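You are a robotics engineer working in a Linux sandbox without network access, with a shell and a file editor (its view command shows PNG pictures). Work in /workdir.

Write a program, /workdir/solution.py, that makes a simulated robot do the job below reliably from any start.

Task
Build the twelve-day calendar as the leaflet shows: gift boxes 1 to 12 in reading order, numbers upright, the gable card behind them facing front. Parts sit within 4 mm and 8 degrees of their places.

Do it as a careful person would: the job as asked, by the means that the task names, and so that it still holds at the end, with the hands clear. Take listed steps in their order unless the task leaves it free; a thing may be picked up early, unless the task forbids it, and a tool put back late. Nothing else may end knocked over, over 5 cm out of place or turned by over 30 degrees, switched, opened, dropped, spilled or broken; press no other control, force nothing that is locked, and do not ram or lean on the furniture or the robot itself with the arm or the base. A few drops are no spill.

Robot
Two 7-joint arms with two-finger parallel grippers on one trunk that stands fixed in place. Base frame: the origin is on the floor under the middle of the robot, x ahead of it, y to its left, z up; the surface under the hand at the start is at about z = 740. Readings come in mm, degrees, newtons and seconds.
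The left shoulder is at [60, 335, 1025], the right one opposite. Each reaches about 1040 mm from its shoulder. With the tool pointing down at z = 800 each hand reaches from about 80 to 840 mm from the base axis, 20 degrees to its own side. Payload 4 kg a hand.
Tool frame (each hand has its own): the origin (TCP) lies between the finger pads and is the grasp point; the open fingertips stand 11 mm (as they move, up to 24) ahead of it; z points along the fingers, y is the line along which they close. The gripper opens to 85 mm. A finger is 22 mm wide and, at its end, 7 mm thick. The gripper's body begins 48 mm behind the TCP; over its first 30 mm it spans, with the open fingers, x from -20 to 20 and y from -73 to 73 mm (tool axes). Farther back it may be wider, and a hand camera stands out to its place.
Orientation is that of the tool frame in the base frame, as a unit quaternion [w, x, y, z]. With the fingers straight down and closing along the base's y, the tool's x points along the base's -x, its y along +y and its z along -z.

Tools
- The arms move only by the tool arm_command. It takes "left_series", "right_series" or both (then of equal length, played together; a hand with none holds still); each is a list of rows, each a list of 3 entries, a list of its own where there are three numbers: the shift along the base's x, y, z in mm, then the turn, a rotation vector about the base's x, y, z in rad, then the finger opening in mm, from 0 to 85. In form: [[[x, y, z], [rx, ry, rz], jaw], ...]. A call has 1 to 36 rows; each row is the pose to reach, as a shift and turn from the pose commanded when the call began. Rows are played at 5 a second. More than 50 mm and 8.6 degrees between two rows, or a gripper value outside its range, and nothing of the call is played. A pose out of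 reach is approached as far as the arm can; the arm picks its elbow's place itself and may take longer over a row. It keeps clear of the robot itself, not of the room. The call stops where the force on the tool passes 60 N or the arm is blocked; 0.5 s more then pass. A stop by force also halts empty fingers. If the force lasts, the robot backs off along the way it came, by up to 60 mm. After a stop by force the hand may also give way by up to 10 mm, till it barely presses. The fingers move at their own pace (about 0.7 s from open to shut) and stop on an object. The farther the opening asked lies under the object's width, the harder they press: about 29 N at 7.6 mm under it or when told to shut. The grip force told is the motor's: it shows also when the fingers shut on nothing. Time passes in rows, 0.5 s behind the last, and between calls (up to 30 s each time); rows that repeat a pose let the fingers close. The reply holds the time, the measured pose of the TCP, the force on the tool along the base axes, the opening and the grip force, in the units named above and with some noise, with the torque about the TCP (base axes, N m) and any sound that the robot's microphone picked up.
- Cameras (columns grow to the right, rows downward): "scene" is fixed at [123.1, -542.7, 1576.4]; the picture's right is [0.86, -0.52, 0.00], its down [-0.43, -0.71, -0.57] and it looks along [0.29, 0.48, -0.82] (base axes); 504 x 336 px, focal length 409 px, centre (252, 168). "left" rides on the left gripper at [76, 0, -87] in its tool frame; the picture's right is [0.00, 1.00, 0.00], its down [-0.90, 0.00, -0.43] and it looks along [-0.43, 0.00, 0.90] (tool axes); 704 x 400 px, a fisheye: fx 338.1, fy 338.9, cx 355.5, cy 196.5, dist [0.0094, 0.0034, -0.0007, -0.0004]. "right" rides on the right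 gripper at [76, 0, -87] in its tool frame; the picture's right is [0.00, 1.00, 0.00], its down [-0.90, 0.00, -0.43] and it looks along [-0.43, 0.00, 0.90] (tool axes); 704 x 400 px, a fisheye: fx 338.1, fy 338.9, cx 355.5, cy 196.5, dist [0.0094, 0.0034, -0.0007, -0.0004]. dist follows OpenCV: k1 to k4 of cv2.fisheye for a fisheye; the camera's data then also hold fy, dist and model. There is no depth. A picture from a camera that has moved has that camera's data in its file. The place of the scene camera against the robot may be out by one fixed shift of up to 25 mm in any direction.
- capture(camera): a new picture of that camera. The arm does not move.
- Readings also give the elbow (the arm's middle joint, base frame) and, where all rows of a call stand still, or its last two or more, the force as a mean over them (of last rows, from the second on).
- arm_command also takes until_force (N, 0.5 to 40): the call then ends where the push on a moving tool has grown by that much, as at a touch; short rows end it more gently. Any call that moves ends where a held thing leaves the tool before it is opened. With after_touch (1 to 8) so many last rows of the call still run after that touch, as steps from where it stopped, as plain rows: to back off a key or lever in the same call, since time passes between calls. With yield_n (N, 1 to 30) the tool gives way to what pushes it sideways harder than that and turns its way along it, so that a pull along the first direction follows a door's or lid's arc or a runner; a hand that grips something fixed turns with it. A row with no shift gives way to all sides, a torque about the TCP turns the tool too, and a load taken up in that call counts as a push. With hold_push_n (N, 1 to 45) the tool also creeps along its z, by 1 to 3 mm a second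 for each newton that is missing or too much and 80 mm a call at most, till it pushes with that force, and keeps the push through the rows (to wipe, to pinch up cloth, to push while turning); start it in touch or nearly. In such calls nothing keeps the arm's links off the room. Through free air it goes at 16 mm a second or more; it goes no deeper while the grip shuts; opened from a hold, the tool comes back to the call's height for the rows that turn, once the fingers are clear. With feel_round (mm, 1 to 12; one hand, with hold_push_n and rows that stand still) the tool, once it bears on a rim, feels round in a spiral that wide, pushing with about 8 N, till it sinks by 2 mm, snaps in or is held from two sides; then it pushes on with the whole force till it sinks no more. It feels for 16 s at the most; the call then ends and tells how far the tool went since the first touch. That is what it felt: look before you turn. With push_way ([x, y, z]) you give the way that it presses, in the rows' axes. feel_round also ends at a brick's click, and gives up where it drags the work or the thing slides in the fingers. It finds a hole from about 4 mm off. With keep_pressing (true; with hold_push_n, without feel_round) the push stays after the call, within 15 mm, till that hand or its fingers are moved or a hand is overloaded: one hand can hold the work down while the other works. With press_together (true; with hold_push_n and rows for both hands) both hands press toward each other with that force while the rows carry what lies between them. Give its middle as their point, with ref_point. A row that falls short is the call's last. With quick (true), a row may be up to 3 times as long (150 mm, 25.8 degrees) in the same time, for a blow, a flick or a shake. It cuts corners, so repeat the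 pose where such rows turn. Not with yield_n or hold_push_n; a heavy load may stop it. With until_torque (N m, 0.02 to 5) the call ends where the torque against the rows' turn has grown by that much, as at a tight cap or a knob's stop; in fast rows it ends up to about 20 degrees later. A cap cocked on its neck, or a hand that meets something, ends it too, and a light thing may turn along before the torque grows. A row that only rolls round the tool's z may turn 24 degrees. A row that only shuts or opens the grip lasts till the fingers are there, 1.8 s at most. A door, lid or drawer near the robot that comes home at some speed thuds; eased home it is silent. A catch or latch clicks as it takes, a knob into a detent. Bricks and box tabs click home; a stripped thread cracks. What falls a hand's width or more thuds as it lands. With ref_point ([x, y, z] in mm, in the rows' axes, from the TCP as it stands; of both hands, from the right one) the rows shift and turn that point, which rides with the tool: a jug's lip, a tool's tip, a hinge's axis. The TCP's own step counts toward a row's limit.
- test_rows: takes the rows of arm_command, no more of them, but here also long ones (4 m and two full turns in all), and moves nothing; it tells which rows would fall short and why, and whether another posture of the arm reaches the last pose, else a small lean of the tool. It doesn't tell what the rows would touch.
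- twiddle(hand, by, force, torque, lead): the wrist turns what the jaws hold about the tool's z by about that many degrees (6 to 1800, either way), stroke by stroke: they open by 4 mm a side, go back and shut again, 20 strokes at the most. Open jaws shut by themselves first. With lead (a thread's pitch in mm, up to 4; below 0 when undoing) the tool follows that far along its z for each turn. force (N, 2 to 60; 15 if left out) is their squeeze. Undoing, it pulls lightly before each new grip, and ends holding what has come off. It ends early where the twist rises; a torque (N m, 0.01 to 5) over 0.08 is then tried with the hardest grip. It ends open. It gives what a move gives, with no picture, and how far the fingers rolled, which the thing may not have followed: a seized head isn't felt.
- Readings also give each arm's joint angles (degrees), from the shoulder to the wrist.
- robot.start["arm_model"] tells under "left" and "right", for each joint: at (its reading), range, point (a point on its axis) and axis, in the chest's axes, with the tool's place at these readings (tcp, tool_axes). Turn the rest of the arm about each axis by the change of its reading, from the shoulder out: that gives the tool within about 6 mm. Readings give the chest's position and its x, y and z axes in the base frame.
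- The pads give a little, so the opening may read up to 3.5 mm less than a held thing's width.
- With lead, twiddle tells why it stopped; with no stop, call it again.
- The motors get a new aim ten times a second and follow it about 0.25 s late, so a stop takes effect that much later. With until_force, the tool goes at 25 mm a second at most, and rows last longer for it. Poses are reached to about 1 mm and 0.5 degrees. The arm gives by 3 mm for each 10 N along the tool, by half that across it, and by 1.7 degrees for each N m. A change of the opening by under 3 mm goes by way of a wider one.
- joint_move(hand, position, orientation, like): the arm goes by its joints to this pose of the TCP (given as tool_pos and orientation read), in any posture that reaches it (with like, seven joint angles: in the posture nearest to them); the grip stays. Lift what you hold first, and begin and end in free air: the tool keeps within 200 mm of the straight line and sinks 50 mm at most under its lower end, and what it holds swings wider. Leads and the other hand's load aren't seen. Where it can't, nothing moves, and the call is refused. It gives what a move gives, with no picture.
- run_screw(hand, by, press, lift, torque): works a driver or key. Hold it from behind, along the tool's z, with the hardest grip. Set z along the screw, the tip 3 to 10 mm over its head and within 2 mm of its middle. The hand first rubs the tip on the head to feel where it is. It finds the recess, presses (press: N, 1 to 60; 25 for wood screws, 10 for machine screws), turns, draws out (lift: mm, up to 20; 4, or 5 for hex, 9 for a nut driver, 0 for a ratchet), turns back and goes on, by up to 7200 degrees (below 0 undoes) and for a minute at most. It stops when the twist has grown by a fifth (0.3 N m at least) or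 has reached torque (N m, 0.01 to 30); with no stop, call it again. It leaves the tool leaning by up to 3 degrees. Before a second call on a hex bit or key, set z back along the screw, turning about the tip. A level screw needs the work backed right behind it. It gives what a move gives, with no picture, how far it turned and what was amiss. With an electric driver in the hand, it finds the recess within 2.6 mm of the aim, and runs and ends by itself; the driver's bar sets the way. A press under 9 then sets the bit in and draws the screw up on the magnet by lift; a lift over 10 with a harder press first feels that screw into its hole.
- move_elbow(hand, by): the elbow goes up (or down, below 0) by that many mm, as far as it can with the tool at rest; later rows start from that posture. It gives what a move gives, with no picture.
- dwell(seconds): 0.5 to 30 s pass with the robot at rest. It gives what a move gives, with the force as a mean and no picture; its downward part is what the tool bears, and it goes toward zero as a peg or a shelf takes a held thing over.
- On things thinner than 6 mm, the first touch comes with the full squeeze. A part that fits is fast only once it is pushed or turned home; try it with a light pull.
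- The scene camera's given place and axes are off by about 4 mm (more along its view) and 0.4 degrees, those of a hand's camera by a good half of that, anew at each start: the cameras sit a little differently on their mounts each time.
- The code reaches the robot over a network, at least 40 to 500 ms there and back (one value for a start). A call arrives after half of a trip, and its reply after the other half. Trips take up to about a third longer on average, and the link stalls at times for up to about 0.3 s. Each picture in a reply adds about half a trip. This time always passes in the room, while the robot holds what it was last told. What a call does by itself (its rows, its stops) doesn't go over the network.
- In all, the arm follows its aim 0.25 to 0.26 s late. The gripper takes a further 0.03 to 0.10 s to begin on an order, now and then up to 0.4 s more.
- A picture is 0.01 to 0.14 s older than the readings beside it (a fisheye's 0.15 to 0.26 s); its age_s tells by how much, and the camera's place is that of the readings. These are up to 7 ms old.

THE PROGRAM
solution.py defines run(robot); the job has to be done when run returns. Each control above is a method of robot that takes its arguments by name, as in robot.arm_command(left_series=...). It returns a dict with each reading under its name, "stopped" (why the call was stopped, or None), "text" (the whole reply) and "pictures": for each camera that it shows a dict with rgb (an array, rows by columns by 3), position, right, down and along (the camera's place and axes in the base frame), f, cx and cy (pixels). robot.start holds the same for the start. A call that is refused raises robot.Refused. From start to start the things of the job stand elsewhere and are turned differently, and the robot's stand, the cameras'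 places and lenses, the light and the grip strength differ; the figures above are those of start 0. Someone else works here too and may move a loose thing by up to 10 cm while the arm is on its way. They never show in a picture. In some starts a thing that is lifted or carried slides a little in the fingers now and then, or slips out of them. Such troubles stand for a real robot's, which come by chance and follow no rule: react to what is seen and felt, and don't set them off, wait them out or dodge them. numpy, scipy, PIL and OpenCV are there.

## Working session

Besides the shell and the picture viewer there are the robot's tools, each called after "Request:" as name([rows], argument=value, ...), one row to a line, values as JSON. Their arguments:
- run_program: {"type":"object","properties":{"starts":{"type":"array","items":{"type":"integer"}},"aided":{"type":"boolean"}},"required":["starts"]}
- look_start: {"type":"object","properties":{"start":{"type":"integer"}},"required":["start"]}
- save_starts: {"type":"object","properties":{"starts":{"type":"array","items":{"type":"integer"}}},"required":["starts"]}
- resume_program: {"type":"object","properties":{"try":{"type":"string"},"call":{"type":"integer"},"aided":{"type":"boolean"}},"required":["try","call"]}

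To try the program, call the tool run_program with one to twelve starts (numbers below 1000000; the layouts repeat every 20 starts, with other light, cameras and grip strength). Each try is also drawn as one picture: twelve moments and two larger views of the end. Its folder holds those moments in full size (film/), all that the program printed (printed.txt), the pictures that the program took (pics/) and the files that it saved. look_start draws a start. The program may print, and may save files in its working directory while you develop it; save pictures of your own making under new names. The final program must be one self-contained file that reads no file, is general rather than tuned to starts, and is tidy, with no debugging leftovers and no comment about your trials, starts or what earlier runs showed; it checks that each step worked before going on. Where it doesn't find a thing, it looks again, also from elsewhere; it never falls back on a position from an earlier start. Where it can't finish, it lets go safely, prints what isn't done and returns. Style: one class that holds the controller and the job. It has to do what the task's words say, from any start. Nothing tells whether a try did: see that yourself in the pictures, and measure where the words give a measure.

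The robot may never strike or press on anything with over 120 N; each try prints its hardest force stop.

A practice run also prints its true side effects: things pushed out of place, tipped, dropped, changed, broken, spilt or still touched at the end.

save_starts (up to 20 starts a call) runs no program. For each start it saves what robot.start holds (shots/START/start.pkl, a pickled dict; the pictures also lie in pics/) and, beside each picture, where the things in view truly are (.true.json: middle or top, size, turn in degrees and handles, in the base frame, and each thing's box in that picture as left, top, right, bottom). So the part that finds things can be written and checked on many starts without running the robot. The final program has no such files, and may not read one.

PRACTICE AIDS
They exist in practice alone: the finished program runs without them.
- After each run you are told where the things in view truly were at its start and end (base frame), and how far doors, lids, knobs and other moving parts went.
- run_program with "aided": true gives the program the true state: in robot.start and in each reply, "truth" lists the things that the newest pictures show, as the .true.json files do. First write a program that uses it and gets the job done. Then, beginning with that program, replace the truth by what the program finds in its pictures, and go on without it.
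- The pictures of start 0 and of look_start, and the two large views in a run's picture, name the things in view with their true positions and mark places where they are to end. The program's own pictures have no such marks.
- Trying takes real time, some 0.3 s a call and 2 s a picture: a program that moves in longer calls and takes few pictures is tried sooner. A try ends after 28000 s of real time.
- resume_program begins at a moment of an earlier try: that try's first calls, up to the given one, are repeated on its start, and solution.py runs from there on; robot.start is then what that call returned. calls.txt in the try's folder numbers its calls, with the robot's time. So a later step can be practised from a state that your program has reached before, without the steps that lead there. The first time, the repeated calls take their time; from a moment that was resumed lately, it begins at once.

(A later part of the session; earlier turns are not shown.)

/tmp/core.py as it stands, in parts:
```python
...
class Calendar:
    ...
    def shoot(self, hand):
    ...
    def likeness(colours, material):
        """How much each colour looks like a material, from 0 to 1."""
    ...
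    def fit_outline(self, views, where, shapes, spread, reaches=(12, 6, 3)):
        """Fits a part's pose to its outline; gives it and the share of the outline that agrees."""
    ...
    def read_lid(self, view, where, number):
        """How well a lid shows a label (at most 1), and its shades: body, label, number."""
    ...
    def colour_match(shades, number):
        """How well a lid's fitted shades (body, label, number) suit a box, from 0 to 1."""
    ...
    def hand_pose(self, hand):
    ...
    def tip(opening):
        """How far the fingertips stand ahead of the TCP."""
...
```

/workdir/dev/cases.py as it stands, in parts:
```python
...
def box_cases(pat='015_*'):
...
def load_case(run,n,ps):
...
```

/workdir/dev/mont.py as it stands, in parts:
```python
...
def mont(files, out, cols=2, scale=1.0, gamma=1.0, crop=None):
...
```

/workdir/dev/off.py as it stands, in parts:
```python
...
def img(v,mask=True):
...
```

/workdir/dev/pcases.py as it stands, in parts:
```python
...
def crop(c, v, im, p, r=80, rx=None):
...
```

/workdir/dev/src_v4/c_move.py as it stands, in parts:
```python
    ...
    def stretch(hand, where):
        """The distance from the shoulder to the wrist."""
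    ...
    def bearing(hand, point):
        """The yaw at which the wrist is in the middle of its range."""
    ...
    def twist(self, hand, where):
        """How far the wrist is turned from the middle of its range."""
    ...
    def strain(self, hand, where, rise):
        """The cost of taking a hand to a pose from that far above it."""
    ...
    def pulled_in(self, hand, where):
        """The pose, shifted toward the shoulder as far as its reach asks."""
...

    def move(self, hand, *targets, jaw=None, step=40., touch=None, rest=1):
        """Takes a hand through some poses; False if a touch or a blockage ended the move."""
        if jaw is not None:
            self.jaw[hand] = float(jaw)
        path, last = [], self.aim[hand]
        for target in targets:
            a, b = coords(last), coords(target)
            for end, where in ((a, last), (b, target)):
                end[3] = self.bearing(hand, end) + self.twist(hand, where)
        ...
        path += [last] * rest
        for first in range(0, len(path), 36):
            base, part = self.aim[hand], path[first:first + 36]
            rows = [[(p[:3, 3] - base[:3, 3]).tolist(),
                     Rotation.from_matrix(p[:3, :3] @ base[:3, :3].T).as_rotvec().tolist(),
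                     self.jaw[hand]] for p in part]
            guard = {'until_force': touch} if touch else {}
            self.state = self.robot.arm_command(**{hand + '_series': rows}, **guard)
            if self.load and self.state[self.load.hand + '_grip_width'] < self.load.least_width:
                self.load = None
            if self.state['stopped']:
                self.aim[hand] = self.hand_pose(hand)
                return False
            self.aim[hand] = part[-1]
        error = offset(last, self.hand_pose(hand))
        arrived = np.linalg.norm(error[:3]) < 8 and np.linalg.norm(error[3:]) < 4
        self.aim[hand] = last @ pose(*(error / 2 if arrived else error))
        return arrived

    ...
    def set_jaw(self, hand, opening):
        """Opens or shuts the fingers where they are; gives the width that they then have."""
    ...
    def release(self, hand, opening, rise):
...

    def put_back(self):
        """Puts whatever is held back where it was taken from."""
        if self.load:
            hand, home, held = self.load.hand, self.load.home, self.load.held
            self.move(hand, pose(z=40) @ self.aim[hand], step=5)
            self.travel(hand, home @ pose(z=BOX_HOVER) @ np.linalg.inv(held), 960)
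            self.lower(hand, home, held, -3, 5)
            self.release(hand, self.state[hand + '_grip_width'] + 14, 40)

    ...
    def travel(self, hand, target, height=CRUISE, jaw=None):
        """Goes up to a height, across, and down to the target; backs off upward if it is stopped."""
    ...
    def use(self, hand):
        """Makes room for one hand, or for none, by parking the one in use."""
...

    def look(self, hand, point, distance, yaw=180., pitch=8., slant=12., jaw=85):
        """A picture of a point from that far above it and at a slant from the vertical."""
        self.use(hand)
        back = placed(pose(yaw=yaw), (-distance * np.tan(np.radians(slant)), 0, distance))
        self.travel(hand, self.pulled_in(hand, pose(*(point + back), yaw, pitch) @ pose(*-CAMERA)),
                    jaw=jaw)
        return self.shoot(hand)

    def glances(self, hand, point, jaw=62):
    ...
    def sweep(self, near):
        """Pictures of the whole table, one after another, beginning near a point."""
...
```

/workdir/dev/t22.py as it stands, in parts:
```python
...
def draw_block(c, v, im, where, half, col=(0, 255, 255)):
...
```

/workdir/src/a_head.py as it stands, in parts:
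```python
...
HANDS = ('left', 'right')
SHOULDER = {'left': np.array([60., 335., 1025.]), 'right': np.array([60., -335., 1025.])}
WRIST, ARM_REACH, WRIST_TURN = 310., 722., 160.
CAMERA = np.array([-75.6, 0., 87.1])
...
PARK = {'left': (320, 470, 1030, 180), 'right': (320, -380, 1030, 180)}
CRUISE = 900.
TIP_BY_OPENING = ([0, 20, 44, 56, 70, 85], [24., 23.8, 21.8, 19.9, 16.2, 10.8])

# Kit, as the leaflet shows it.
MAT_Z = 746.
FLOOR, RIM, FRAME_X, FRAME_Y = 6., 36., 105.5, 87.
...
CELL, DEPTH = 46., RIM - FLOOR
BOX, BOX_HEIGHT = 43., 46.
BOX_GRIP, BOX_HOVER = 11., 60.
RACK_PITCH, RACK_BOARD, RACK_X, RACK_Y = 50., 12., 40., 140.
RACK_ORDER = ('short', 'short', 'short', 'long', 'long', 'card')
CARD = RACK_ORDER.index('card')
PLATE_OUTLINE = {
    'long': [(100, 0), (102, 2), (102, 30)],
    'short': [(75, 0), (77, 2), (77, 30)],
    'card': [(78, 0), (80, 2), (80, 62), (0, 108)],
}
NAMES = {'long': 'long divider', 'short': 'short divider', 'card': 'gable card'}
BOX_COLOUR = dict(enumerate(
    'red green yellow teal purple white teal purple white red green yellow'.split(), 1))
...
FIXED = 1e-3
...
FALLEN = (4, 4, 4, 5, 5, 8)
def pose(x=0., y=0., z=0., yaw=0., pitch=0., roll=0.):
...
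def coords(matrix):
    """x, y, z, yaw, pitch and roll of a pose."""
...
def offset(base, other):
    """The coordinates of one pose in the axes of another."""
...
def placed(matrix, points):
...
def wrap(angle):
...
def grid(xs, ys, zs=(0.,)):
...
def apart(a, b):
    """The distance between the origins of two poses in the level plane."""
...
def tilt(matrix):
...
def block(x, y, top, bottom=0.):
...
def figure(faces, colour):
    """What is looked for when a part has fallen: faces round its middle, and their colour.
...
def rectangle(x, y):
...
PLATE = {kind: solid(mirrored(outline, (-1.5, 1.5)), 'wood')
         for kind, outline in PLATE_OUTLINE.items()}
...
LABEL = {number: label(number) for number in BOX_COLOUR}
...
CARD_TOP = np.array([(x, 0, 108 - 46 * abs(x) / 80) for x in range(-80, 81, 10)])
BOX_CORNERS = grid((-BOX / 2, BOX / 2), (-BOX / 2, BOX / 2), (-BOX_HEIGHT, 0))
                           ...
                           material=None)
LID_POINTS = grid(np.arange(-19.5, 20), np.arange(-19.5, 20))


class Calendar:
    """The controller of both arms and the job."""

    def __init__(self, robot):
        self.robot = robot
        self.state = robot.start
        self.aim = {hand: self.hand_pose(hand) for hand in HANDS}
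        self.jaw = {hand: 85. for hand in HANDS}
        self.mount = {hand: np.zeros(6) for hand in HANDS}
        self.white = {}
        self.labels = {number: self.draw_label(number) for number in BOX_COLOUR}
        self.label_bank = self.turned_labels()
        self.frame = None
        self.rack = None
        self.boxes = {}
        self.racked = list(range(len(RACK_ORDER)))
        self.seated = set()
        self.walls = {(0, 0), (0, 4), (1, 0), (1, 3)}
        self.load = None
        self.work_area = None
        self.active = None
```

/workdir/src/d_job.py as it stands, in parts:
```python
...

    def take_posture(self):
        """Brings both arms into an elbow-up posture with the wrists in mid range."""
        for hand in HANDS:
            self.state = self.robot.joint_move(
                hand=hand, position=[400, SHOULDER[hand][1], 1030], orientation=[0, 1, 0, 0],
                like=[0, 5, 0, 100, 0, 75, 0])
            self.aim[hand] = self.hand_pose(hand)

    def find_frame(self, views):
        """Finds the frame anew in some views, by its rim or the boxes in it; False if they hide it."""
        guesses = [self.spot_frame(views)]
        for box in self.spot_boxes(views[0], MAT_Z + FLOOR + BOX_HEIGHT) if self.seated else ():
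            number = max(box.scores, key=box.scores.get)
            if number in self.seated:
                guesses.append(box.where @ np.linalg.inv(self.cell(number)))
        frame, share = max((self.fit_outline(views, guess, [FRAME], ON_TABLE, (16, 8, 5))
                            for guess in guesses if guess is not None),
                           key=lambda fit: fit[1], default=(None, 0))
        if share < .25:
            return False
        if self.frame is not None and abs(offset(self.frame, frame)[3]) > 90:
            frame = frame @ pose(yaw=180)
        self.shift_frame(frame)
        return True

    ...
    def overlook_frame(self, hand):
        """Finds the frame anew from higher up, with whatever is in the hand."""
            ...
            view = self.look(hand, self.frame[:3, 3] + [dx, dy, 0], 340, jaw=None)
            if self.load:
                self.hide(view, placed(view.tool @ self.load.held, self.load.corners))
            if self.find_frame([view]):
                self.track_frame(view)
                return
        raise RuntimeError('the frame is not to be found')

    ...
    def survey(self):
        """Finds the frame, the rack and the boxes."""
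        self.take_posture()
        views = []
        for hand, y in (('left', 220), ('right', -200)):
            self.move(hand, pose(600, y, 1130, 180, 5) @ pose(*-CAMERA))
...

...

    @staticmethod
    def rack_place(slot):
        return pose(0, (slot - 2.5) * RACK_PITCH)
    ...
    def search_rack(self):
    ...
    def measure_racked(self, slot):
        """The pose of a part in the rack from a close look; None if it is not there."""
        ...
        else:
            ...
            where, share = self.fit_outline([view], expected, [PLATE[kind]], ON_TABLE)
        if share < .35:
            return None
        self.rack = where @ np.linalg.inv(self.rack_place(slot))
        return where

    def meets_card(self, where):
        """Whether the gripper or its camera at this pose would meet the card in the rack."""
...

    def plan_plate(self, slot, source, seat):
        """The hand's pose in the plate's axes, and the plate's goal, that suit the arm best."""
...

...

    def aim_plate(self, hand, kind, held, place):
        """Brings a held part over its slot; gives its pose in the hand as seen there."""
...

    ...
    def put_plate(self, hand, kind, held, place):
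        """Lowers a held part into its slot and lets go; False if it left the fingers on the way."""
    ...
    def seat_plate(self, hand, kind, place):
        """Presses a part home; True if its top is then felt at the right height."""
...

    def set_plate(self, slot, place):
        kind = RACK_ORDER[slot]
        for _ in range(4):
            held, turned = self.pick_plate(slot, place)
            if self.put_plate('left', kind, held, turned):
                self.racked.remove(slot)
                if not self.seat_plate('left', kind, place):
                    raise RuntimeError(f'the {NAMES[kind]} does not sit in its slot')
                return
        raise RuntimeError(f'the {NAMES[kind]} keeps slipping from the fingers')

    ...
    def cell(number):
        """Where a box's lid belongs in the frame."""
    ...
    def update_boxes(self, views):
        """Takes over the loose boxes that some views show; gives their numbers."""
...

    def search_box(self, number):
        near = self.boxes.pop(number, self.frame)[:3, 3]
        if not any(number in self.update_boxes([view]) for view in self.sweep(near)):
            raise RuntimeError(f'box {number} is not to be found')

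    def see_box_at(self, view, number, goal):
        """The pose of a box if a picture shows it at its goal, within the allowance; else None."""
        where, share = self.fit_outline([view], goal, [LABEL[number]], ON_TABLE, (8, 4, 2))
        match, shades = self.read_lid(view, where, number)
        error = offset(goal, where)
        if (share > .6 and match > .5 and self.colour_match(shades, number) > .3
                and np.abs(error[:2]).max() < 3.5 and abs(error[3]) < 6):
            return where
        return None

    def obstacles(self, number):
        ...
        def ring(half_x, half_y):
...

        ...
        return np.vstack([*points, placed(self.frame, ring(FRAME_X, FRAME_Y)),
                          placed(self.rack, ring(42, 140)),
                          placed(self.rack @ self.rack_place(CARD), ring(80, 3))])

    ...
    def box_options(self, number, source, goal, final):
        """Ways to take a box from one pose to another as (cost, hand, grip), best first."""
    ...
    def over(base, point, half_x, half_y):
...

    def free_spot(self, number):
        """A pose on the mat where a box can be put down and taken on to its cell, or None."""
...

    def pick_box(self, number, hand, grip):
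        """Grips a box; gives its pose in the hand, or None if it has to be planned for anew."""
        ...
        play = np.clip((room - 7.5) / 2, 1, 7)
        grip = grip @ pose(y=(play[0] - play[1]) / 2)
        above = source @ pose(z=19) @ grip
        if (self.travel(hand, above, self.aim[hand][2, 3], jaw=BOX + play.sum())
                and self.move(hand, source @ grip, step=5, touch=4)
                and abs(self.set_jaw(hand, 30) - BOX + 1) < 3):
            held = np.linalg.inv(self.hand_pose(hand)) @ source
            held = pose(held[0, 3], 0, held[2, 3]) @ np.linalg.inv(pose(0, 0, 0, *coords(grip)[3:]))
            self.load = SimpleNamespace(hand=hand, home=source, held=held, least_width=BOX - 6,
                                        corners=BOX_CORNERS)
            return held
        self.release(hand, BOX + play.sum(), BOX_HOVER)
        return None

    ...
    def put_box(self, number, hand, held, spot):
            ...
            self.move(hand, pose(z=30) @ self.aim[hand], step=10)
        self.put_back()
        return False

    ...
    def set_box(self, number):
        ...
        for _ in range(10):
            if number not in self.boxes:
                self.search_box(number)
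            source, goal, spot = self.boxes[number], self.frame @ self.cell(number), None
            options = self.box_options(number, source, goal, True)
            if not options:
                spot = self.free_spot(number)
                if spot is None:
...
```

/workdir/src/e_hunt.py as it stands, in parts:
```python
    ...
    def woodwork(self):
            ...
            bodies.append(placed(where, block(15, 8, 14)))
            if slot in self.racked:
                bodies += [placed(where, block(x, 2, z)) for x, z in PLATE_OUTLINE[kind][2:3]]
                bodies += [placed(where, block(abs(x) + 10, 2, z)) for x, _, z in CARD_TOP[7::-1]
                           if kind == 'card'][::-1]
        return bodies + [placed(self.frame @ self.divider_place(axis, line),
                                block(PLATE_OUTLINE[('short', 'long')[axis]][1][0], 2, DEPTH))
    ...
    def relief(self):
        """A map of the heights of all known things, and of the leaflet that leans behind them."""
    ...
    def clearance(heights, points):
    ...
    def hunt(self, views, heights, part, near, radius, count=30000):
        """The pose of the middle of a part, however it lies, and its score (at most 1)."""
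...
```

```bash
cd /workdir; python3 - <<'E'
import re
def sub(f,a,b,n=1):
    s=open(f).read(); assert s.count(a)>=1,(f,a); open(f,'w').write(s.replace(a,b) if n==0 else s.replace(a,b,n))
A,C,D,H,G='src/a_head.py','src/c_move.py','src/d_job.py','src/e_hunt.py','src/g_main.py'
sub(A,"CRUISE = 900.\n","CRUISE = 900.\nSIDE = {'left': 1, 'right': -1}\nOTHER = {'left': 'right', 'right': 'left'}\n")
sub(A,"NAMES = {","NOTCHES = {'long': ((-49, 0, 49), 8), 'short': ((-24.5, 24.5), -8)}\nNAMES = {")
sub(A,"BOX, BOX_HEIGHT = 43., 46.\n","BOX, BOX_HEIGHT, CUBE = 43., 46., 22.\n")
sub(A,'''LID_POINTS = grid(np.arange(-19.5, 20), np.arange(-19.5, 20))
''','''LID_POINTS = grid(np.arange(-19.5, 20), np.arange(-19.5, 20))
CUBE_FACES = [pose(0, 0, 0, *turn.as_euler('ZYX', degrees=True)) for turn in ()]
CUBE_TURNS = [pose(0, 0, 0, 0, pitch, roll) @ pose(yaw=yaw) for yaw in range(0, 360, 90)
              for pitch, roll in ((0, 0), (0, 90), (0, 180), (0, -90), (90, 0), (-90, 0))]
BOX_FIGURE = {number: figure([(axis, CUBE, rectangle(CUBE, CUBE)) for axis in range(3)], colour)
              for number, colour in BOX_COLOUR.items()}
PLATE_FIGURES = {
    'long': [figure([(1, 1.5, rectangle(102, 15))], 'wood')],
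    'short': [figure([(1, 1.5, rectangle(77, 15))], 'wood')],
    'card': [figure([(1, 1.5, [(-80, -54), (80, -54), (80, eaves), (0, eaves + 46), (-80, eaves)])],
                    colour) for eaves, colour in ((0, 'red'), (8, 'wood'))],
}
# Where a hand holds a part out to the other one: the two lean apart at a right angle.
MEETING = {hand: pose(470, 0, 910, 180, 0, 45 * SIDE[hand]) for hand in HANDS}
'''.replace("CUBE_FACES = [pose(0, 0, 0, *turn.as_euler('ZYX', degrees=True)) for turn in ()]\n",""))
sub(A,"self.racked = list(range(len(RACK_ORDER)))","self.racked = set(range(len(RACK_ORDER)))")
sub(A,"        self.load = None\n","        self.load = None\n        self.last_held = None\n")
sub(C,'''            if self.load and self.state[self.load.hand + '_grip_width'] < self.load.least_width:
                self.load = None
''','''            if self.load:
                self.last_held = self.hand_pose(self.load.hand)[:3, 3]
                if self.state[self.load.hand + '_grip_width'] < max(self.load.width - 7, 1):
                    self.load = None
''')
s=open(C).read(); i=s.index("    def put_back(self):"); j=s.index("    @staticmethod\n    def at_height")
s=s[:i]+'''    def grasp(self, hand, source, grip, width, corners):
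        """Shuts the fingers on a part and makes it the load; False if they find no such width."""
        if not max(width - 4.5, 1) < self.set_jaw(hand, max(width - 13, 0)) < width + 2.5:
            return False
        here = self.hand_pose(hand)
        miss = offset(source @ grip, here) * [1, 0, 1, 0, 1, 0]
        self.load = SimpleNamespace(hand=hand, home=here, held=np.linalg.inv(grip @ pose(*miss)),
                                    width=width, corners=corners)
        return True

    @staticmethod
    def approach(where):
        """The pose from which open fingers slide down over a part to a grip."""
        closing = where[:3, 1]
        return pose(*(28 * (np.eye(3)[2] - closing[2] * closing))) @ where

    def take(self, hand, source, grip, width, opening, corners):
        """Grips a part and lifts it a little; False if the fingers miss it."""
        self.use(hand)
        at = source @ grip
        above = self.approach(at)
        if not (self.travel(hand, above, 915, jaw=opening) and self.move(hand, above)):
            return False
        self.move(hand, at, step=5, touch=4)
        if offset(at, self.hand_pose(hand))[2] < 6 and self.grasp(hand, source, grip, width, corners):
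            self.move(hand, pose(z=22) @ self.aim[hand], step=8, rest=0)
            return True
        self.set_jaw(hand, opening)
        self.move(hand, above)
        return False

    def put_down(self):
        """Sets whatever is held down at its home: where it came from, unless it got another."""
        load = self.load
        if load:
            self.move(load.hand, self.pulled_in(load.hand, pose(z=40) @ self.aim[load.hand]), step=5)
            self.travel(load.hand, pose(z=30) @ load.home, 930)
        if self.load:
            self.move(load.hand, pose(z=-5) @ load.home, step=3.5, touch=5)
            self.release(load.hand, min(load.width + 12, 85), 40)

    def hand_over(self, meeting, grip, width):
        """Holds the load out at a pose, where the other hand takes it with a grip; True if it has."""
        load = self.load
        giver, taker = load.hand, OTHER[load.hand]
        self.travel(giver, meeting @ np.linalg.inv(load.held), 930)
        where = self.hand_pose(giver) @ load.held
        at = where @ grip
        taken = (self.load and self.travel(taker, at @ pose(z=60), 1000, jaw=width + 18)
                 and self.move(taker, at @ pose(z=25)) and self.move(taker, at, step=5, touch=4)
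                 and self.load and self.grasp(taker, where, grip, width, load.corners))
        self.active = giver if taken else taker
        self.set_jaw(self.active, min(load.width + 14, 85) if taken else width + 18)
        self.move(self.active, self.aim[self.active] @ pose(z=60), step=10)
        self.use(taker if taken else giver)
        if not taken:
            self.put_down()
        return bool(self.load)

'''+s[j:]
s+='''
    def circle(self, point, distance, heights):
        """Slanted pictures of a point from four sides."""
        hand = 'left' if point[1] > 0 else 'right'
        point = np.r_[point[:2], MAT_Z + 28]
        views = []
        for turn in (-135, -45, 45, 135):
            stand = partial(self.stand, hand, point, yaw=self.bearing(hand, point) + turn, pitch=-6)
            for slant in (33, 20, 5):
                if self.hand_fits(heights, pose(z=-10) @ stand(distance, slant=slant), 85):
                    self.use(hand)
                    self.travel(hand, stand(distance, slant=slant), jaw=85)
                    views.append(self.shoot(hand))
                    break
        self.travel(hand, pose(*PARK[hand]), 960)
        self.take_posture(hand)
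        return views

'''
s=s.replace('''    def look(self, hand, point, distance, yaw=180., pitch=8., slant=12., jaw=85):
        """A picture of a point from that far above it and at a slant from the vertical."""
        self.use(hand)
        back = placed(pose(yaw=yaw), (-distance * np.tan(np.radians(slant)), 0, distance))
        self.travel(hand, self.pulled_in(hand, pose(*(point + back), yaw, pitch) @ pose(*-CAMERA)),
                    jaw=jaw)
        return self.shoot(hand)
''','''    def take_posture(self, hand):
        """Brings an arm into an elbow-up posture with the wrist in mid range."""
        self.state = self.robot.joint_move(
            hand=hand, position=[400, SHOULDER[hand][1], 1030], orientation=[0, 1, 0, 0],
            like=[0, 5, 0, 100, 0, 75, 0])
        self.aim[hand] = self.hand_pose(hand)

    def viewpoint(self, hand, point, distance, yaw, pitch, slant):
        """The hand's pose that puts its camera that far above a point, at a slant from the vertical."""
        back = placed(pose(yaw=yaw), (-distance * np.tan(np.radians(slant)), 0, distance))
        return self.pulled_in(hand, pose(*(point + back), yaw, pitch) @ pose(*-CAMERA))

    def look(self, hand, point, distance, yaw=180., pitch=8., slant=12., jaw=85):
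        self.use(hand)
        self.travel(hand, self.viewpoint(hand, point, distance, yaw, pitch, slant), jaw=jaw)
        return self.shoot(hand)
''')
s=s.replace('''            stand = partial(self.stand, hand, point, yaw=self.bearing(hand, point) + turn, pitch=-6)
            for slant in (33, 20, 5):
                if self.hand_fits(heights, pose(z=-10) @ stand(distance, slant=slant), 85):
                    self.use(hand)
                    self.travel(hand, stand(distance, slant=slant), jaw=85)
                    views.append(self.shoot(hand))
                    break
''','''            for slant in (33, 20, 5):
                angles = self.bearing(hand, point) + turn, -6, slant
                if self.hand_fits(heights, self.viewpoint(hand, point, distance - 10, *angles), 85):
                    views.append(self.look(hand, point, distance, *angles))
                    break
''')
s=s.replace('''    def move(self, hand, *targets''','''    def hand_fits(self, heights, where, opening):
        """Whether a hand at a pose stays clear of the things on a height map."""
        half, parts = opening / 2, []
        for back in range(0, 100, 8):
            wide = np.interp(back, (38, 50), (13, 22))
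            outer = np.interp(back, (0, 20, 38, 50, 88), (half + 8, half + 11, half + 24, half + 32, 73))
            ys = np.linspace(half * (back < 45), outer, 3 + back // 8)
            parts.append(grid(np.linspace(-wide, wide, 7), np.r_[ys, -ys], (back - self.tip(opening),)))
        parts.append(CAMERA + grid(*[np.linspace(-28, 28, 8)] * 2, (-18, 35)))
        parts += [placed(pose(yaw=yaw), grid((50,), (0,), range(80, 320, 20))) for yaw in range(0, 360, 15)]
        return self.clearance(heights, placed(where, np.vstack(parts))).min() > -1

    def move(self, hand, *targets''')
open(C,'w').write(s.rstrip('\n')+'\n\n')

s=open(D).read(); i=s.index("    def take_posture(self):"); j=s.index("    def find_frame(")
s=s[:i]+s[j:]
s=s.replace('''        self.take_posture()
        views = []
''','''        for hand in HANDS:
            self.take_posture(hand)
        views = []
''')
s=s.replace('''        if share < .35:
            return None
        self.rack = where @ np.linalg.inv(self.rack_place(slot))
        return where
''','''        if share < .35:
            return None
        if slot in self.racked:
            self.rack = where @ np.linalg.inv(self.rack_place(slot))
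        return where
''')
i=s.index("    def plan_plate("); j=s.index("    def aim_plate(")
s=s[:i]+'''    def plate_options(self, hand, slot, source, place, alongs, depth):
        """Ways to pinch a part and take it to its place as (cost, grip, place as turned), best first."""
        kind = RACK_ORDER[slot]
        top = PLATE_OUTLINE[kind][-1][1]
        options = []
        for along, side, flip, lean in product(alongs, (0, 180), (0,) if kind == 'card' else (0, 180),
                                               (0, 10, -10, 20, -20)):
            grip = pose(yaw=side) @ pose(-along, 0, top - depth, 0, lean) @ pose(z=self.tip(0))
            goal = self.frame @ place @ pose(yaw=flip)
            ends = (source @ pose(z=25) @ grip, goal @ pose(z=RIM + 10) @ grip)
            cost = abs(lean) + sum(3 * max(self.stretch(hand, p) - ARM_REACH + 12, 0)
                                   + max(abs(self.twist(hand, p)) - 110, 0) ** 2 / 50 for p in ends)
            cost += abs(self.twist(hand, ends[0]) - self.twist(hand, ends[1])) / 60 + along / 5
            cost += 40 * (slot != CARD and self.meets_card(goal @ grip))
            options.append((cost, grip, place @ pose(yaw=flip)))
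        return sorted(options, key=lambda option: option[0])

    def pick_plate(self, slot, place):
        """Takes a part from the rack or from where it fell; gives its place as turned, or None."""
        kind = RACK_ORDER[slot]
        along, depth = (68, 12) if slot == CARD - 1 else (PINCH_ALONG[kind][0], PINCH_DEPTH[kind])
        for _ in range(3 if slot in self.racked else 1):
            source = self.measure_racked(slot)
            if source is not None:
                _, grip, turned = self.plate_options('left', slot, source, place, (along,), depth)[0]
                if self.take('left', source, grip, 3, 20, PLATE[kind].corners):
                    self.racked.discard(slot)
                    return turned
            elif slot in self.racked:
                self.search_rack()
        if slot in self.racked:
            self.racked.discard(slot)
            self.last_held = (self.rack @ self.rack_place(slot))[:3, 3]
        return self.recover_plate(slot, place)

'''+s[j:]
i=s.index("    def set_plate("); j=s.index("    @staticmethod\n    def divider_place")
s=s[:i]+'''    def set_plate(self, slot, place):
        kind = RACK_ORDER[slot]
        for _ in range(6):
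            turned = self.pick_plate(slot, place)
            if (self.load and self.put_plate(self.active, kind, self.load.held, turned)
                    and self.seat_plate(self.active, kind, place)):
                return
        raise RuntimeError(f'the {NAMES[kind]} could not be set in')

'''+s[j:]
i=s.index("    def search_box("); j=s.index("    def see_box_at(")
s=s[:i]+'''    def search_box(self, number):
        """Finds a box again; unless two views agree that it stands on the mat, it counts as fallen."""
        near = self.boxes.pop(number, self.frame)[:3, 3]
        if any(number in self.update_boxes([view]) for view in self.sweep(near)):
            first = self.boxes.pop(number)
            near = first[:3, 3]
            if (not self.over(self.frame, near, FRAME_X + 15, FRAME_Y + 15)
                    and number in self.update_boxes([self.look(self.active, near, 200, 180, -6, 30)])
                    and apart(first, self.boxes[number]) < 4):
                return
        self.boxes.pop(number, None)
        self.recover_box(number, near)

'''+s[j:]
i=s.index("    def free_spot("); j=s.index("    def pick_box(")
s=s[:i]+'''    def free_spots(self, number):
        """Poses on the mat where a box would stand with room for the fingers."""
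        obstacles = self.obstacles(number)
        for point in grid(range(250, 800, 20), range(-450, 450, 20), (MAT_Z + BOX_HEIGHT,)):
            if (cv2.pointPolygonTest(self.work_area, tuple(point[:2]), True) >= 20
                    and np.linalg.norm(obstacles[:, :2] - point[:2], axis=1).min() >= 42
                    and not self.over(self.frame, point, FRAME_X, FRAME_Y)
                    and not self.over(self.rack, point, 80, RACK_Y)):
                yield from (pose(*point, coords(self.frame)[3] + yaw) for yaw in range(0, 360, 90))

    def stopover(self, number):
        """A free spot where a box can be put down and taken on to its cell, or None."""
        source, goal = self.boxes[number], self.frame @ self.cell(number)
        best = (np.inf, None)
        for spot in self.free_spots(number):
            there = self.box_options(number, source, spot, False)
            onward = there and self.box_options(number, spot, goal, True)
            if onward:
                cost = there[0][0] + onward[0][0] + apart(spot, source) / 50
                best = min(best, (cost, spot), key=lambda option: option[0])
        return best[1]

'''+s[j:]
s=s.replace("spot = self.free_spot(number)","spot = self.stopover(number)")
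s=s.replace('''        grip = grip @ pose(y=(play[0] - play[1]) / 2)
        above = source @ pose(z=19) @ grip
        if (self.travel(hand, above, self.aim[hand][2, 3], jaw=BOX + play.sum())
                and self.move(hand, source @ grip, step=5, touch=4)
                and abs(self.set_jaw(hand, 30) - BOX + 1) < 3):
            held = np.linalg.inv(self.hand_pose(hand)) @ source
            held = pose(held[0, 3], 0, held[2, 3]) @ np.linalg.inv(pose(0, 0, 0, *coords(grip)[3:]))
            self.load = SimpleNamespace(hand=hand, home=source, held=held, least_width=BOX - 6,
                                        corners=BOX_CORNERS)
            return held
''','''        at = source @ grip @ pose(y=(play[0] - play[1]) / 2)
        if (self.travel(hand, pose(z=19) @ at, self.aim[hand][2, 3], jaw=BOX + play.sum())
                and self.move(hand, at, step=5, touch=4)
                and self.grasp(hand, source, grip, BOX, BOX_CORNERS)):
            return self.load.held
''')
s=s.replace("self.put_back()","self.put_down()")
s=s.replace('''            if number not in self.boxes:
                self.search_box(number)
            source, goal''','''            if number not in self.boxes:
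                self.search_box(number)
            if number in self.seated:
                return
            source, goal''')
s=s.replace("ring(42, 140)","ring(RACK_X + 2, RACK_Y)")
open(D,'w').write(s)
sub(G,"self.put_back()","self.put_down()")
sub(A,"NOTCHES = {","PINCH_ALONG = {'long': (25, 50, 70), 'short': (0, 25, 50), 'card': (0,)}\nPINCH_DEPTH = {'long': 15, 'short': 15, 'card': 28}\nNOTCHES = {")
s=open(H).read()
s+='''    def locate(self, figures, heights, near, name):
        """Looks for a fallen part round a point, then all over; gives its middle and close views."""
        def best(views, point, radius):
            return max((self.hunt(views, heights, part, point, radius) for part in figures),
                       key=lambda find: find[1])

        views = self.circle(near, 300, heights)
        for radius in (200, 450, 450):
            where, _ = best(views, near, radius)
            close = self.circle(where[:3, 3], 215, heights)
            where, score = best(close, where[:3, 3], 45)
            if score > .42:
                return where, close
            views += close + (list(self.sweep(near)) if radius < 450 else [])
        raise RuntimeError(f'{name} is not to be found')

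    def locate_plate(self, kind, heights):
        """The pose of a fallen part, with its notched edge or its red face told from the other."""
        def notched(where):
            xs, z = NOTCHES[kind]
            lines = placed(where, [grid(np.arange(x - 6, x + 6.1), (0,), (z,)) for x in xs])
            return sum((np.ptp(np.log(colours + 4).mean(2), axis=1) * seen.all(1)).sum()
                       for colours, seen in (self.colours(view, lines) for view in views))

        def red_in_front(where):
            patch = placed(where, grid(range(-60, 61, 10), (0,), (-35, -20)))
            return sum((self.likeness(self.colours(view, patch)[0], 'red').mean() - .5)
                       * -np.sign(offset(where, view.eye)[1]) for view in views)

        middle, views = self.locate(PLATE_FIGURES[kind], heights, self.last_held, 'the ' + NAMES[kind])
        down = pose(z=-PLATE_OUTLINE[kind][-1][1] / 2)
        where, _ = self.fit_outline(views, middle @ down, [PLATE[kind]], FALLEN, (6, 3))
        middle = where @ np.linalg.inv(down)
        if kind == 'card':
            return max((middle, middle @ pose(yaw=180)), key=red_in_front) @ down
        return max((middle, middle @ pose(roll=180)), key=notched) @ down

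    def label_side(self, views, middle, number):
        """A fallen box's middle, turned so that z points out of its label; unseen, that lies below."""
        best = (.4, min((middle @ turn for turn in CUBE_TURNS), key=lambda where: where[2, 2]))
        for view, turn in product(views, CUBE_TURNS):
            lid = middle @ turn @ pose(z=BOX_HEIGHT / 2)
            toward = offset(lid, view.eye)[:3]
            if toward[2] > .3 * np.linalg.norm(toward):
                lid, _ = self.fit_outline([view], lid, [LABEL[number]], (2, 2, FIXED, 2, FIXED, FIXED), (5, 2))
                match, shades = self.read_lid(view, lid, number)
                if match > best[0] and self.colour_match(shades, number) > .3:
                    best = (match, middle @ turn)
        return best[1]

'''
s=s.replace('''            if slot in self.racked:
                bodies += [placed(where, block(x, 2, z)) for x, z in PLATE_OUTLINE[kind][2:3]]
                bodies += [placed(where, block(abs(x) + 10, 2, z)) for x, _, z in CARD_TOP[7::-1]
                           if kind == 'card'][::-1]
''','''            steps = CARD_TOP[:8:, ::2] + (0, 6) if kind == 'card' else PLATE_OUTLINE[kind][2:]
            bodies += [placed(where, block(x, 2, z)) for x, z in steps if slot in self.racked]
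'''.replace(':8:',':8'))
open(H,'w').write(s)
open('src/f_rescue.py','w').write('''    # ------------------------------------------------------------------ recovering fallen parts

    def flat_options(self, hand, slot, source, place, heights):
        """Ways to grip a lying part across its width and pass it on, which stands it up.

        Each is (cost, hand, grip, width, opening, place as turned, pose at the hand-over, pinch).
        """
        kind = RACK_ORDER[slot]
        xs, tops = zip(*[(0, PLATE_OUTLINE[kind][-1][1]), PLATE_OUTLINE[kind][2]])
        options = []
        for yaw in (0, 180):
            face = pose(yaw=yaw) @ pose(roll=90 * SIDE[hand])
            if tilt(source @ face) > 50:
                continue
            meeting = MEETING[hand] @ np.linalg.inv(pose(z=tops[1] / 2) @ face)
            pinches = self.plate_options(OTHER[hand], slot, meeting, place, PINCH_ALONG[kind],
                                         PINCH_DEPTH[kind])
            for x, lean, roll, play in product(np.linspace(-1, 1, 11) * (xs[1] - 10), (0, 15, -15),
                                               (0, 12, -12), (14, 9)):
                width = np.interp(abs(x) - 11, xs, tops)
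                grip = pose(x, 0, width / 2) @ face @ pose(0, 0, -5.5, 0, lean, roll) @ pose(z=self.tip(width))
                at = source @ grip
                cost = self.strain(hand, at, 30) + tilt(at) / 2 + abs(lean) + 2 * abs(roll) - play
                if cost == np.inf or width + play > 85 or not self.hand_fits(heights, at @ pose(z=5), width + play):
                    continue
                cost += 10 * (not self.hand_fits(heights, at, width + play))
                for more, pinch, turned in pinches:
                    gaps = (placed(pinch, grid((0,), (0,), (-20, 70))) - placed(grip, grid((0,), (0,), (-20, 70))))[:, 0]
                    if gaps.min() > 50 or gaps.max() < -50:
                        options.append((cost + more + 30, hand, grip, width, width + play, turned, meeting, pinch))
                        break
        return options

    def recover_plate(self, slot, place):
        """Finds a fallen part and gets it upright into a hand; gives its place as turned, or None."""
        kind = RACK_ORDER[slot]
        heights = self.relief()
        source = self.locate_plate(kind, heights)
        self.last_held = source[:3, 3]
        options = []
        for hand in HANDS:
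            options += self.flat_options(hand, slot, source, place, heights)
            pinches = self.plate_options(hand, slot, source, place, PINCH_ALONG[kind], PINCH_DEPTH[kind])
            options += [(cost + tilt(source @ grip) / 2 - opening, hand, grip, 3, opening, turned, None, None)
                        for (cost, grip, turned), opening in product(pinches, (20, 12))
                        if tilt(source) < 55 and self.hand_fits(heights, source @ grip, opening)]
        if not options:
            raise RuntimeError(f'the {NAMES[kind]} lies where the fingers cannot grip it')
        _, hand, grip, width, opening, turned, meeting, pinch = min(options, key=lambda option: option[0])
        if self.take(hand, source, grip, width, opening, PLATE[kind].corners) and meeting is not None:
            if self.load and self.hand_over(meeting, pinch, 3):
                self.load.home = self.rack @ self.rack_place(slot) @ pinch
        return turned

    def cube_grip(self, turn, lean=0):
        """A grip on a box, in the axes of its middle, from the side that a turn points out of."""
        return turn @ pose(0, 0, CUBE - BOX_GRIP, 0, lean) @ pose(z=self.tip(BOX))

    def fallen_box_options(self, middle, heights):
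        """Ways to lift a fallen box as (cost, hand, side, lean, opening, roll at a hand-over or None)."""
        options = []
        for hand, side, lean, opening in product(HANDS, CUBE_TURNS, (0, 14, -14, 28, -28), (60, 53)):
            at = middle @ self.cube_grip(side, lean)
            cost = self.strain(hand, at, 30) + tilt(at) / 2 + abs(lean) - 2 * opening
            if tilt(middle @ side) > 55 or cost == np.inf or not self.hand_fits(heights, at, opening):
                continue
            label = {roll: SIDE[hand] * (pose(yaw=roll) @ side.T)[1, 2] for roll in (0, 90, -90)}
            roll = max(label, key=lambda roll: round(label[roll]))
            if side[2, 2] > .5:
                options.append((cost, hand, side, lean, opening, None))
            elif lean == 0 and (label[roll] > .5 or side[2, 2] < -.5):
                options.append((cost + 50 - 30 * label[roll], hand, side, lean, opening, roll))
            else:
                options.append((cost + 90, hand, side, lean, opening, None))
        return options

    def stand_box(self, number, side, heights):
        """Puts a held box down on a free spot with one side up; gives the pose of its middle there."""
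        hand, grip = self.load.hand, np.linalg.inv(self.load.held)
        rests = [spot @ pose(z=-BOX_HEIGHT / 2) @ side.T for spot in self.free_spots(number)]
        goal, obstacles = self.frame @ self.cell(number), self.obstacles(number)

        def cost(rest):
            room = np.linalg.norm(obstacles[:, :2] - rest[:2, 3], axis=1).min()
            return self.strain(hand, rest @ grip, BOX_HOVER) + apart(rest, goal) / 20 - min(room, 60)

        for rest in sorted(rests, key=cost):
            if cost(rest) < np.inf and self.hand_fits(heights, rest @ grip, 60):
                self.load.home = rest @ grip
                self.put_down()
                return rest
        raise RuntimeError(f'there is no free spot for box {number}')

    def recover_box(self, number, near):
        """Finds a fallen box and stands it on the mat with its label up, unless it fell into place."""
        for _ in range(6):
            heights = self.relief()
            middle, views = self.locate([BOX_FIGURE[number]], heights, near, f'box {number}')
            for view in views:
                where = self.see_box_at(view, number, self.frame @ self.cell(number))
                if where is not None:
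                    self.boxes[number] = where
                    self.seated.add(number)
                    return
            middle = self.label_side(views, middle, number)
            near = middle[:3, 3]
            on_mat = near[2] < MAT_Z + CUBE + 5 and not self.over(self.frame, near, FRAME_X, FRAME_Y)
            if not (on_mat and tilt(middle) < 6):
                options = self.fallen_box_options(middle, heights)
                if not options:
                    raise RuntimeError(f'box {number} lies where the fingers cannot grip it')
                _, hand, side, lean, opening, roll = min(options, key=lambda option: option[0])
                if not self.take(hand, middle, self.cube_grip(side, lean), 2 * CUBE + .5, opening,
                                 block(CUBE, CUBE, CUBE, -CUBE)):
                    continue
                if self.load and roll is not None:
                    meeting = MEETING[hand] @ pose(yaw=roll) @ side.T
                    side = meeting.copy()
                    side = np.linalg.inv(meeting) @ MEETING[OTHER[hand]] @ pose(yaw=0 if roll else 90)
                    self.hand_over(meeting, self.cube_grip(side), 2 * CUBE + .5)
                if not self.load:
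                    near = self.last_held
                    continue
                middle = self.stand_box(number, side, heights)
                near = middle[:3, 3]
            if tilt(middle) < 6:
                self.boxes[number] = pose(*near[:2], MAT_Z + BOX_HEIGHT, coords(middle)[3])
                return
        raise RuntimeError(f'box {number} could not be stood up')

'''.replace("                    side = meeting.copy()\n",""))
E
cat > dev/t23.py <<'E'
from cases import *
from pcases import crop
from t22 import draw_block
def junk(c, T, n):
    for k, t in enumerate(T[:9], 1):
        if k != n and (k not in c.boxes or apart(c.boxes[k], pose(*t['centre'])) > 20):
            c.boxes[100 + k] = pose(*t['centre'][:2], t['foot_top_z'][1] - 8 * (10 < t['tilt'] < 80), t['yaw']); c.boxes.pop(k, None)
    c.boxes = dict(sorted(c.boxes.items(), key=lambda kv: kv[1][2, 3]))
def one(case):
    run, n, ps = case
    c, views, T, L = load_case(run, n, ps); t = T[n - 1]; junk(c, T, n); true = np.array(t['centre']); c.boxes.pop(n,None)
    H = c.relief(); t0 = time.time(); v=views[4:]
    w1, s1 = c.hunt(v, H, BOX_FIGURE[n], true+[60,50,0], 200)
    w2, s2 = c.hunt(v, H, BOX_FIGURE[n], true + [8, -8, 0], 45); t1=time.time()
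    m=c.label_side(v,w2,n); t2=time.time()
    o=c.fallen_box_options(m,H); b=min(o,key=lambda x:x[0]) if o else None
    c.boxes[n]=pose(*true[:2],true[2]+60); H2=cv2.dilate(c.relief(),np.ones((9,9),np.uint8)); H2=np.where(H2>true[2]+55,H2,H)
    w0,s0=c.hunt(v,H2,BOX_FIGURE[n],true,200)
    print(run[4:], n, BOX_COLOUR[n], 'tilt', t['tilt'], 'wide', (w1[:3, 3] - true).round(), '%.2f' % s1, 'fine', (w2[:3, 3] - true).round(), '%.2f' % s2,'false %.2f'%s0, 'tilt %.0f'%tilt(m), 'dyaw %.0f'%wrap(coords(m)[3]-t['yaw']), '%.1fs %.1fs %.1fs' % (t1 - t0,t2-t1, time.time() - t2), len(o), b and (round(b[0]),b[1],*b[3:]), 'BAD' * int(np.linalg.norm(w1[:3, 3] - true) > 20),'TILT'*int(abs(tilt(m)-t['tilt'])>8), flush=True)
    ims = []
    for x in v[::2]:
        im = img(x, False); draw_block(c, x, im, w2, (22, 22, 22)); ims.append(crop(c, x, im, true, 70))
    return np.hstack(ims)
if __name__ == '__main__':
    from multiprocessing import Pool
    mont(Pool(2).map(one, box_cases(), 1), '/workdir/view/m.png', 5, 1, .8)
E
cd dev; OMP_NUM_THREADS=1 OPENBLAS_NUM_THREADS=1 python3 t23.py | sort
```

```text
start40 1 red tilt 36 wide [-2.  0.  1.] 0.62 fine [-1.  1.  2.] 0.62 false 0.32 tilt 36 dyaw -2 7.9s 0.2s 4.1s 76 (-102, 'left', 0, 60, None)  
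start40 4 teal tilt 0 wide [-0.  1.  2.] 0.55 fine [-0.  1.  2.] 0.56 false 0.29 tilt 1 dyaw 1 7.8s 0.2s 4.2s 46 (-120, 'right', 0, 60, None)  
start40 7 teal tilt 90 wide [-0.  0.  1.] 0.68 fine [-0. -0.  1.] 0.68 false 0.27 tilt 90 dyaw -28 7.0s 0.1s 3.9s 12 (-95, 'right', 0, 60, 0)  
start41 1 red tilt 50 wide [-0.  1.  1.] 0.62 fine [-0.  1.  1.] 0.62 false 0.36 tilt 50 dyaw 1 7.2s 0.2s 3.7s 34 (-95, 'left', 0, 60, None)  
start41 3 yellow tilt 0 wide [-0.  1.  2.] 0.61 fine [-1.  1.  2.] 0.61 false 0.32 tilt 1 dyaw -4 6.8s 0.2s 3.9s 62 (-119, 'left', 0, 60, None)  
start41 4 teal tilt 90 wide [-0. -0.  2.] 0.56 fine [-0. -0.  2.] 0.56 false 0.32 tilt 91 dyaw 131 6.6s 0.2s 3.7s 41 (-99, 'right', 0, 60, -90)  
start42 2 green tilt 0 wide [-0. -1.  1.] 0.54 fine [ 0. -0.  1.] 0.54 false 0.38 tilt 2 dyaw 2 7.7s 0.2s 3.9s 44 (-119, 'left', 0, 60, None)  
start42 5 purple tilt 0 wide [ 0. -1.  2.] 0.55 fine [ 0. -1.  2.] 0.55 false 0.20 tilt 2 dyaw 1 7.6s 0.2s 4.1s 52 (-119, 'left', 0, 60, None)  
start42 8 purple tilt 42 wide [-0. -0.  1.] 0.55 fine [-1. -1.  1.] 0.55 false 0.32 tilt 44 dyaw -2 7.2s 0.2s 3.9s 30 (-98, 'right', 0, 60, None)  
start45 1 red tilt 41 wide [-0. -0.  2.] 0.61 fine [-0.  0.  1.] 0.61 false 0.33 tilt 41 dyaw -1 7.3s 0.2s 3.8s 36 (-99, 'right', 0, 60, None)  
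start45 2 green tilt 0 wide [ 0. -0.  1.] 0.52 fine [ 0. -1.  1.] 0.52 false 0.15 tilt 1 dyaw -0 7.3s 0.2s 3.8s 46 (-119, 'right', 0, 60, None)  
start45 3 yellow tilt 0 wide [ 0. -1.  2.] 0.58 fine [ 0. -1.  1.] 0.59 false 0.30 tilt 2 dyaw -1 7.4s 0.2s 3.7s 52 (-119, 'left', 0, 60, None)  
start45 4 teal tilt 90 wide [1. 1. 1.] 0.59 fine [ 1. -0.  1.] 0.58 false 0.29 tilt 176 dyaw 107 7.2s 0.2s 3.3s 0 None  TILT
start46 2 green tilt 44 wide [-0.  0. -0.] 0.57 fine [ 0.  0. -0.] 0.57 false 0.29 tilt 44 dyaw 1 7.1s 0.1s 3.5s 14 (-98, 'left', 0, 60, None)  
start46 4 teal tilt 90 wide [-0.  1.  0.] 0.60 fine [-0.  1.  0.] 0.60 false 0.29 tilt 91 dyaw 1 6.6s 0.2s 4.0s 31 (-99, 'right', 0, 60, 0)  
start46 6 white tilt 0 wide [-1.  1.  0.] 0.54 fine [-1.  1.  0.] 0.54 false 0.35 tilt 2 dyaw 3 6.5s 0.2s 4.0s 68 (-119, 'left', 0, 60, None)  
start46 9 white tilt 90 wide [-1.  1. -0.] 0.56 fine [-1.  1. -0.] 0.56 false 0.31 tilt 90 dyaw -4 6.7s 0.2s 3.5s 72 (-99, 'left', 0, 60, 0)  
start49 2 green tilt 0 wide [ 0. -0.  1.] 0.55 fine [-0. -0.  1.] 0.55 false 0.29 tilt 2 dyaw 2 6.6s 0.2s 3.5s 76 (-119, 'left', 0, 60, None)  
start49 3 yellow tilt 45 wide [ 0.  1. -1.] 0.59 fine [ 0.  1. -1.] 0.59 false 0.29 tilt 50 dyaw -0 6.6s 0.1s 3.3s 69 (-95, 'left', 0, 60, None)  
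start49 7 teal tilt 90 wide [-1. -0.  1.] 0.61 fine [-1. -0.  1.] 0.61 false 0.16 tilt 89 dyaw 59 6.4s 0.2s 3.3s 32 (-85, 'right', 0, 53, -90)  
start49 8 purple tilt 39 wide [-0. -1.  1.] 0.53 fine [-1. -2.  1.] 0.54 false 0.16 tilt 38 dyaw -0 5.9s 0.1s 3.5s 48 (-101, 'right', 0, 60, None)  
start50 2 green tilt 0 wide [ 0. -0. -0.] 0.62 fine [ 0. -0.  0.] 0.62 false 0.39 tilt 1 dyaw -1 5.9s 0.1s 3.3s 76 (-120, 'left', 0, 60, None)  
start50 4 teal tilt 34 wide [-0.  1.  1.] 0.63 fine [-0.  1.  1.] 0.63 false 0.19 tilt 33 dyaw 1 6.3s 0.2s 3.7s 16 (-94, 'left', -14, 60, None)  
start50 6 white tilt 58 wide [-1.  1.  2.] 0.57 fine [-0.  1.  2.] 0.57 false 0.40 tilt 59 dyaw 0 6.7s 0.1s 3.8s 0 None  
start50 9 white tilt 90 wide [-0.  0. -0.] 0.54 fine [-1.  1.  0.] 0.54 false 0.36 tilt 90 dyaw -5 7.1s 0.2s 3.9s 68 (-99, 'left', 0, 60, -90)  
start53 1 red tilt 48 wide [-0. -0.  1.] 0.58 fine [-0. -0.  2.] 0.57 false 0.30 tilt 48 dyaw 3 7.0s 0.2s 3.4s 76 (-96, 'left', 0, 60, None)  
start56 1 red tilt 0 wide [ 1.  0. -0.] 0.72 fine [ 1.  0. -0.] 0.72 false 0.32 tilt 0 dyaw -1 6.9s 0.2s 3.7s 44 (-120, 'right', 0, 60, None)  
start56 2 green tilt 48 wide [ 1. -1.  1.] 0.60 fine [ 1. -1. -0.] 0.59 false 0.23 tilt 48 dyaw 1 6.9s 0.2s 3.6s 45 (-89, 'right', -14, 60, None)  
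start56 4 teal tilt 90 wide [ 2.  2. -1.] 0.61 fine [ 1.  2. -0.] 0.60 false 0.27 tilt 91 dyaw -1 7.1s 0.2s 3.5s 8 (-98, 'left', 0, 60, 90)  
start56 6 white tilt 0 wide [1. 1. 0.] 0.63 fine [0. 1. 0.] 0.63 false 0.37 tilt 1 dyaw 0 6.8s 0.2s 3.5s 64 (-120, 'left', 0, 60, None)  
start56 8 purple tilt 57 wide [ 2.  2. -0.] 0.63 fine [2. 2. 0.] 0.62 false 0.18 tilt 55 dyaw 1 7.5s 0.2s 3.8s 10 (-83, 'left', 14, 60, None)  
start56 9 white tilt 0 wide [-0.  0.  1.] 0.52 fine [-0. -0.  0.] 0.52 false 0.38 tilt 1 dyaw 2 7.5s 0.2s 3.7s 44 (-119, 'right', 0, 60, None)  
start57 1 red tilt 0 wide [ 0. -0.  0.] 0.65 fine [ 0. -0.  0.] 0.65 false 0.26 tilt 2 dyaw 2 7.0s 0.2s 3.9s 60 (-119, 'left', 0, 60, None)  
start57 2 green tilt 90 wide [ 1. -1.  1.] 0.59 fine [ 1. -1.  1.] 0.59 false 0.30 tilt 177 dyaw 8 7.0s 0.2s 4.2s 4 (26, 'left', 28, 53, None)  TILT
start57 4 teal tilt 90 wide [ 0. -0.  1.] 0.68 fine [0. 0. 1.] 0.68 false 0.33 tilt 89 dyaw 59 7.4s 0.2s 3.8s 62 (-100, 'left', 0, 60, -90)  
start57 6 white tilt 75 wide [ 2. -1. -1.] 0.56 fine [ 2. -2. -2.] 0.55 false 0.38 tilt 78 dyaw -11 7.3s 0.2s 3.8s 70 (-91, 'left', 0, 60, -90)  
start57 8 purple tilt 90 wide [1. 0. 1.] 0.52 fine [1. 0. 1.] 0.52 false 0.23 tilt 91 dyaw -0 7.1s 0.2s 3.6s 42 (-99, 'left', 0, 60, 0)  
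start57 9 white tilt 0 wide [1. 0. 1.] 0.51 fine [1. 1. 1.] 0.50 false 0.37 tilt 4 dyaw -4 6.8s 0.2s 3.5s 34 (-118, 'left', 0, 60, None)  
```

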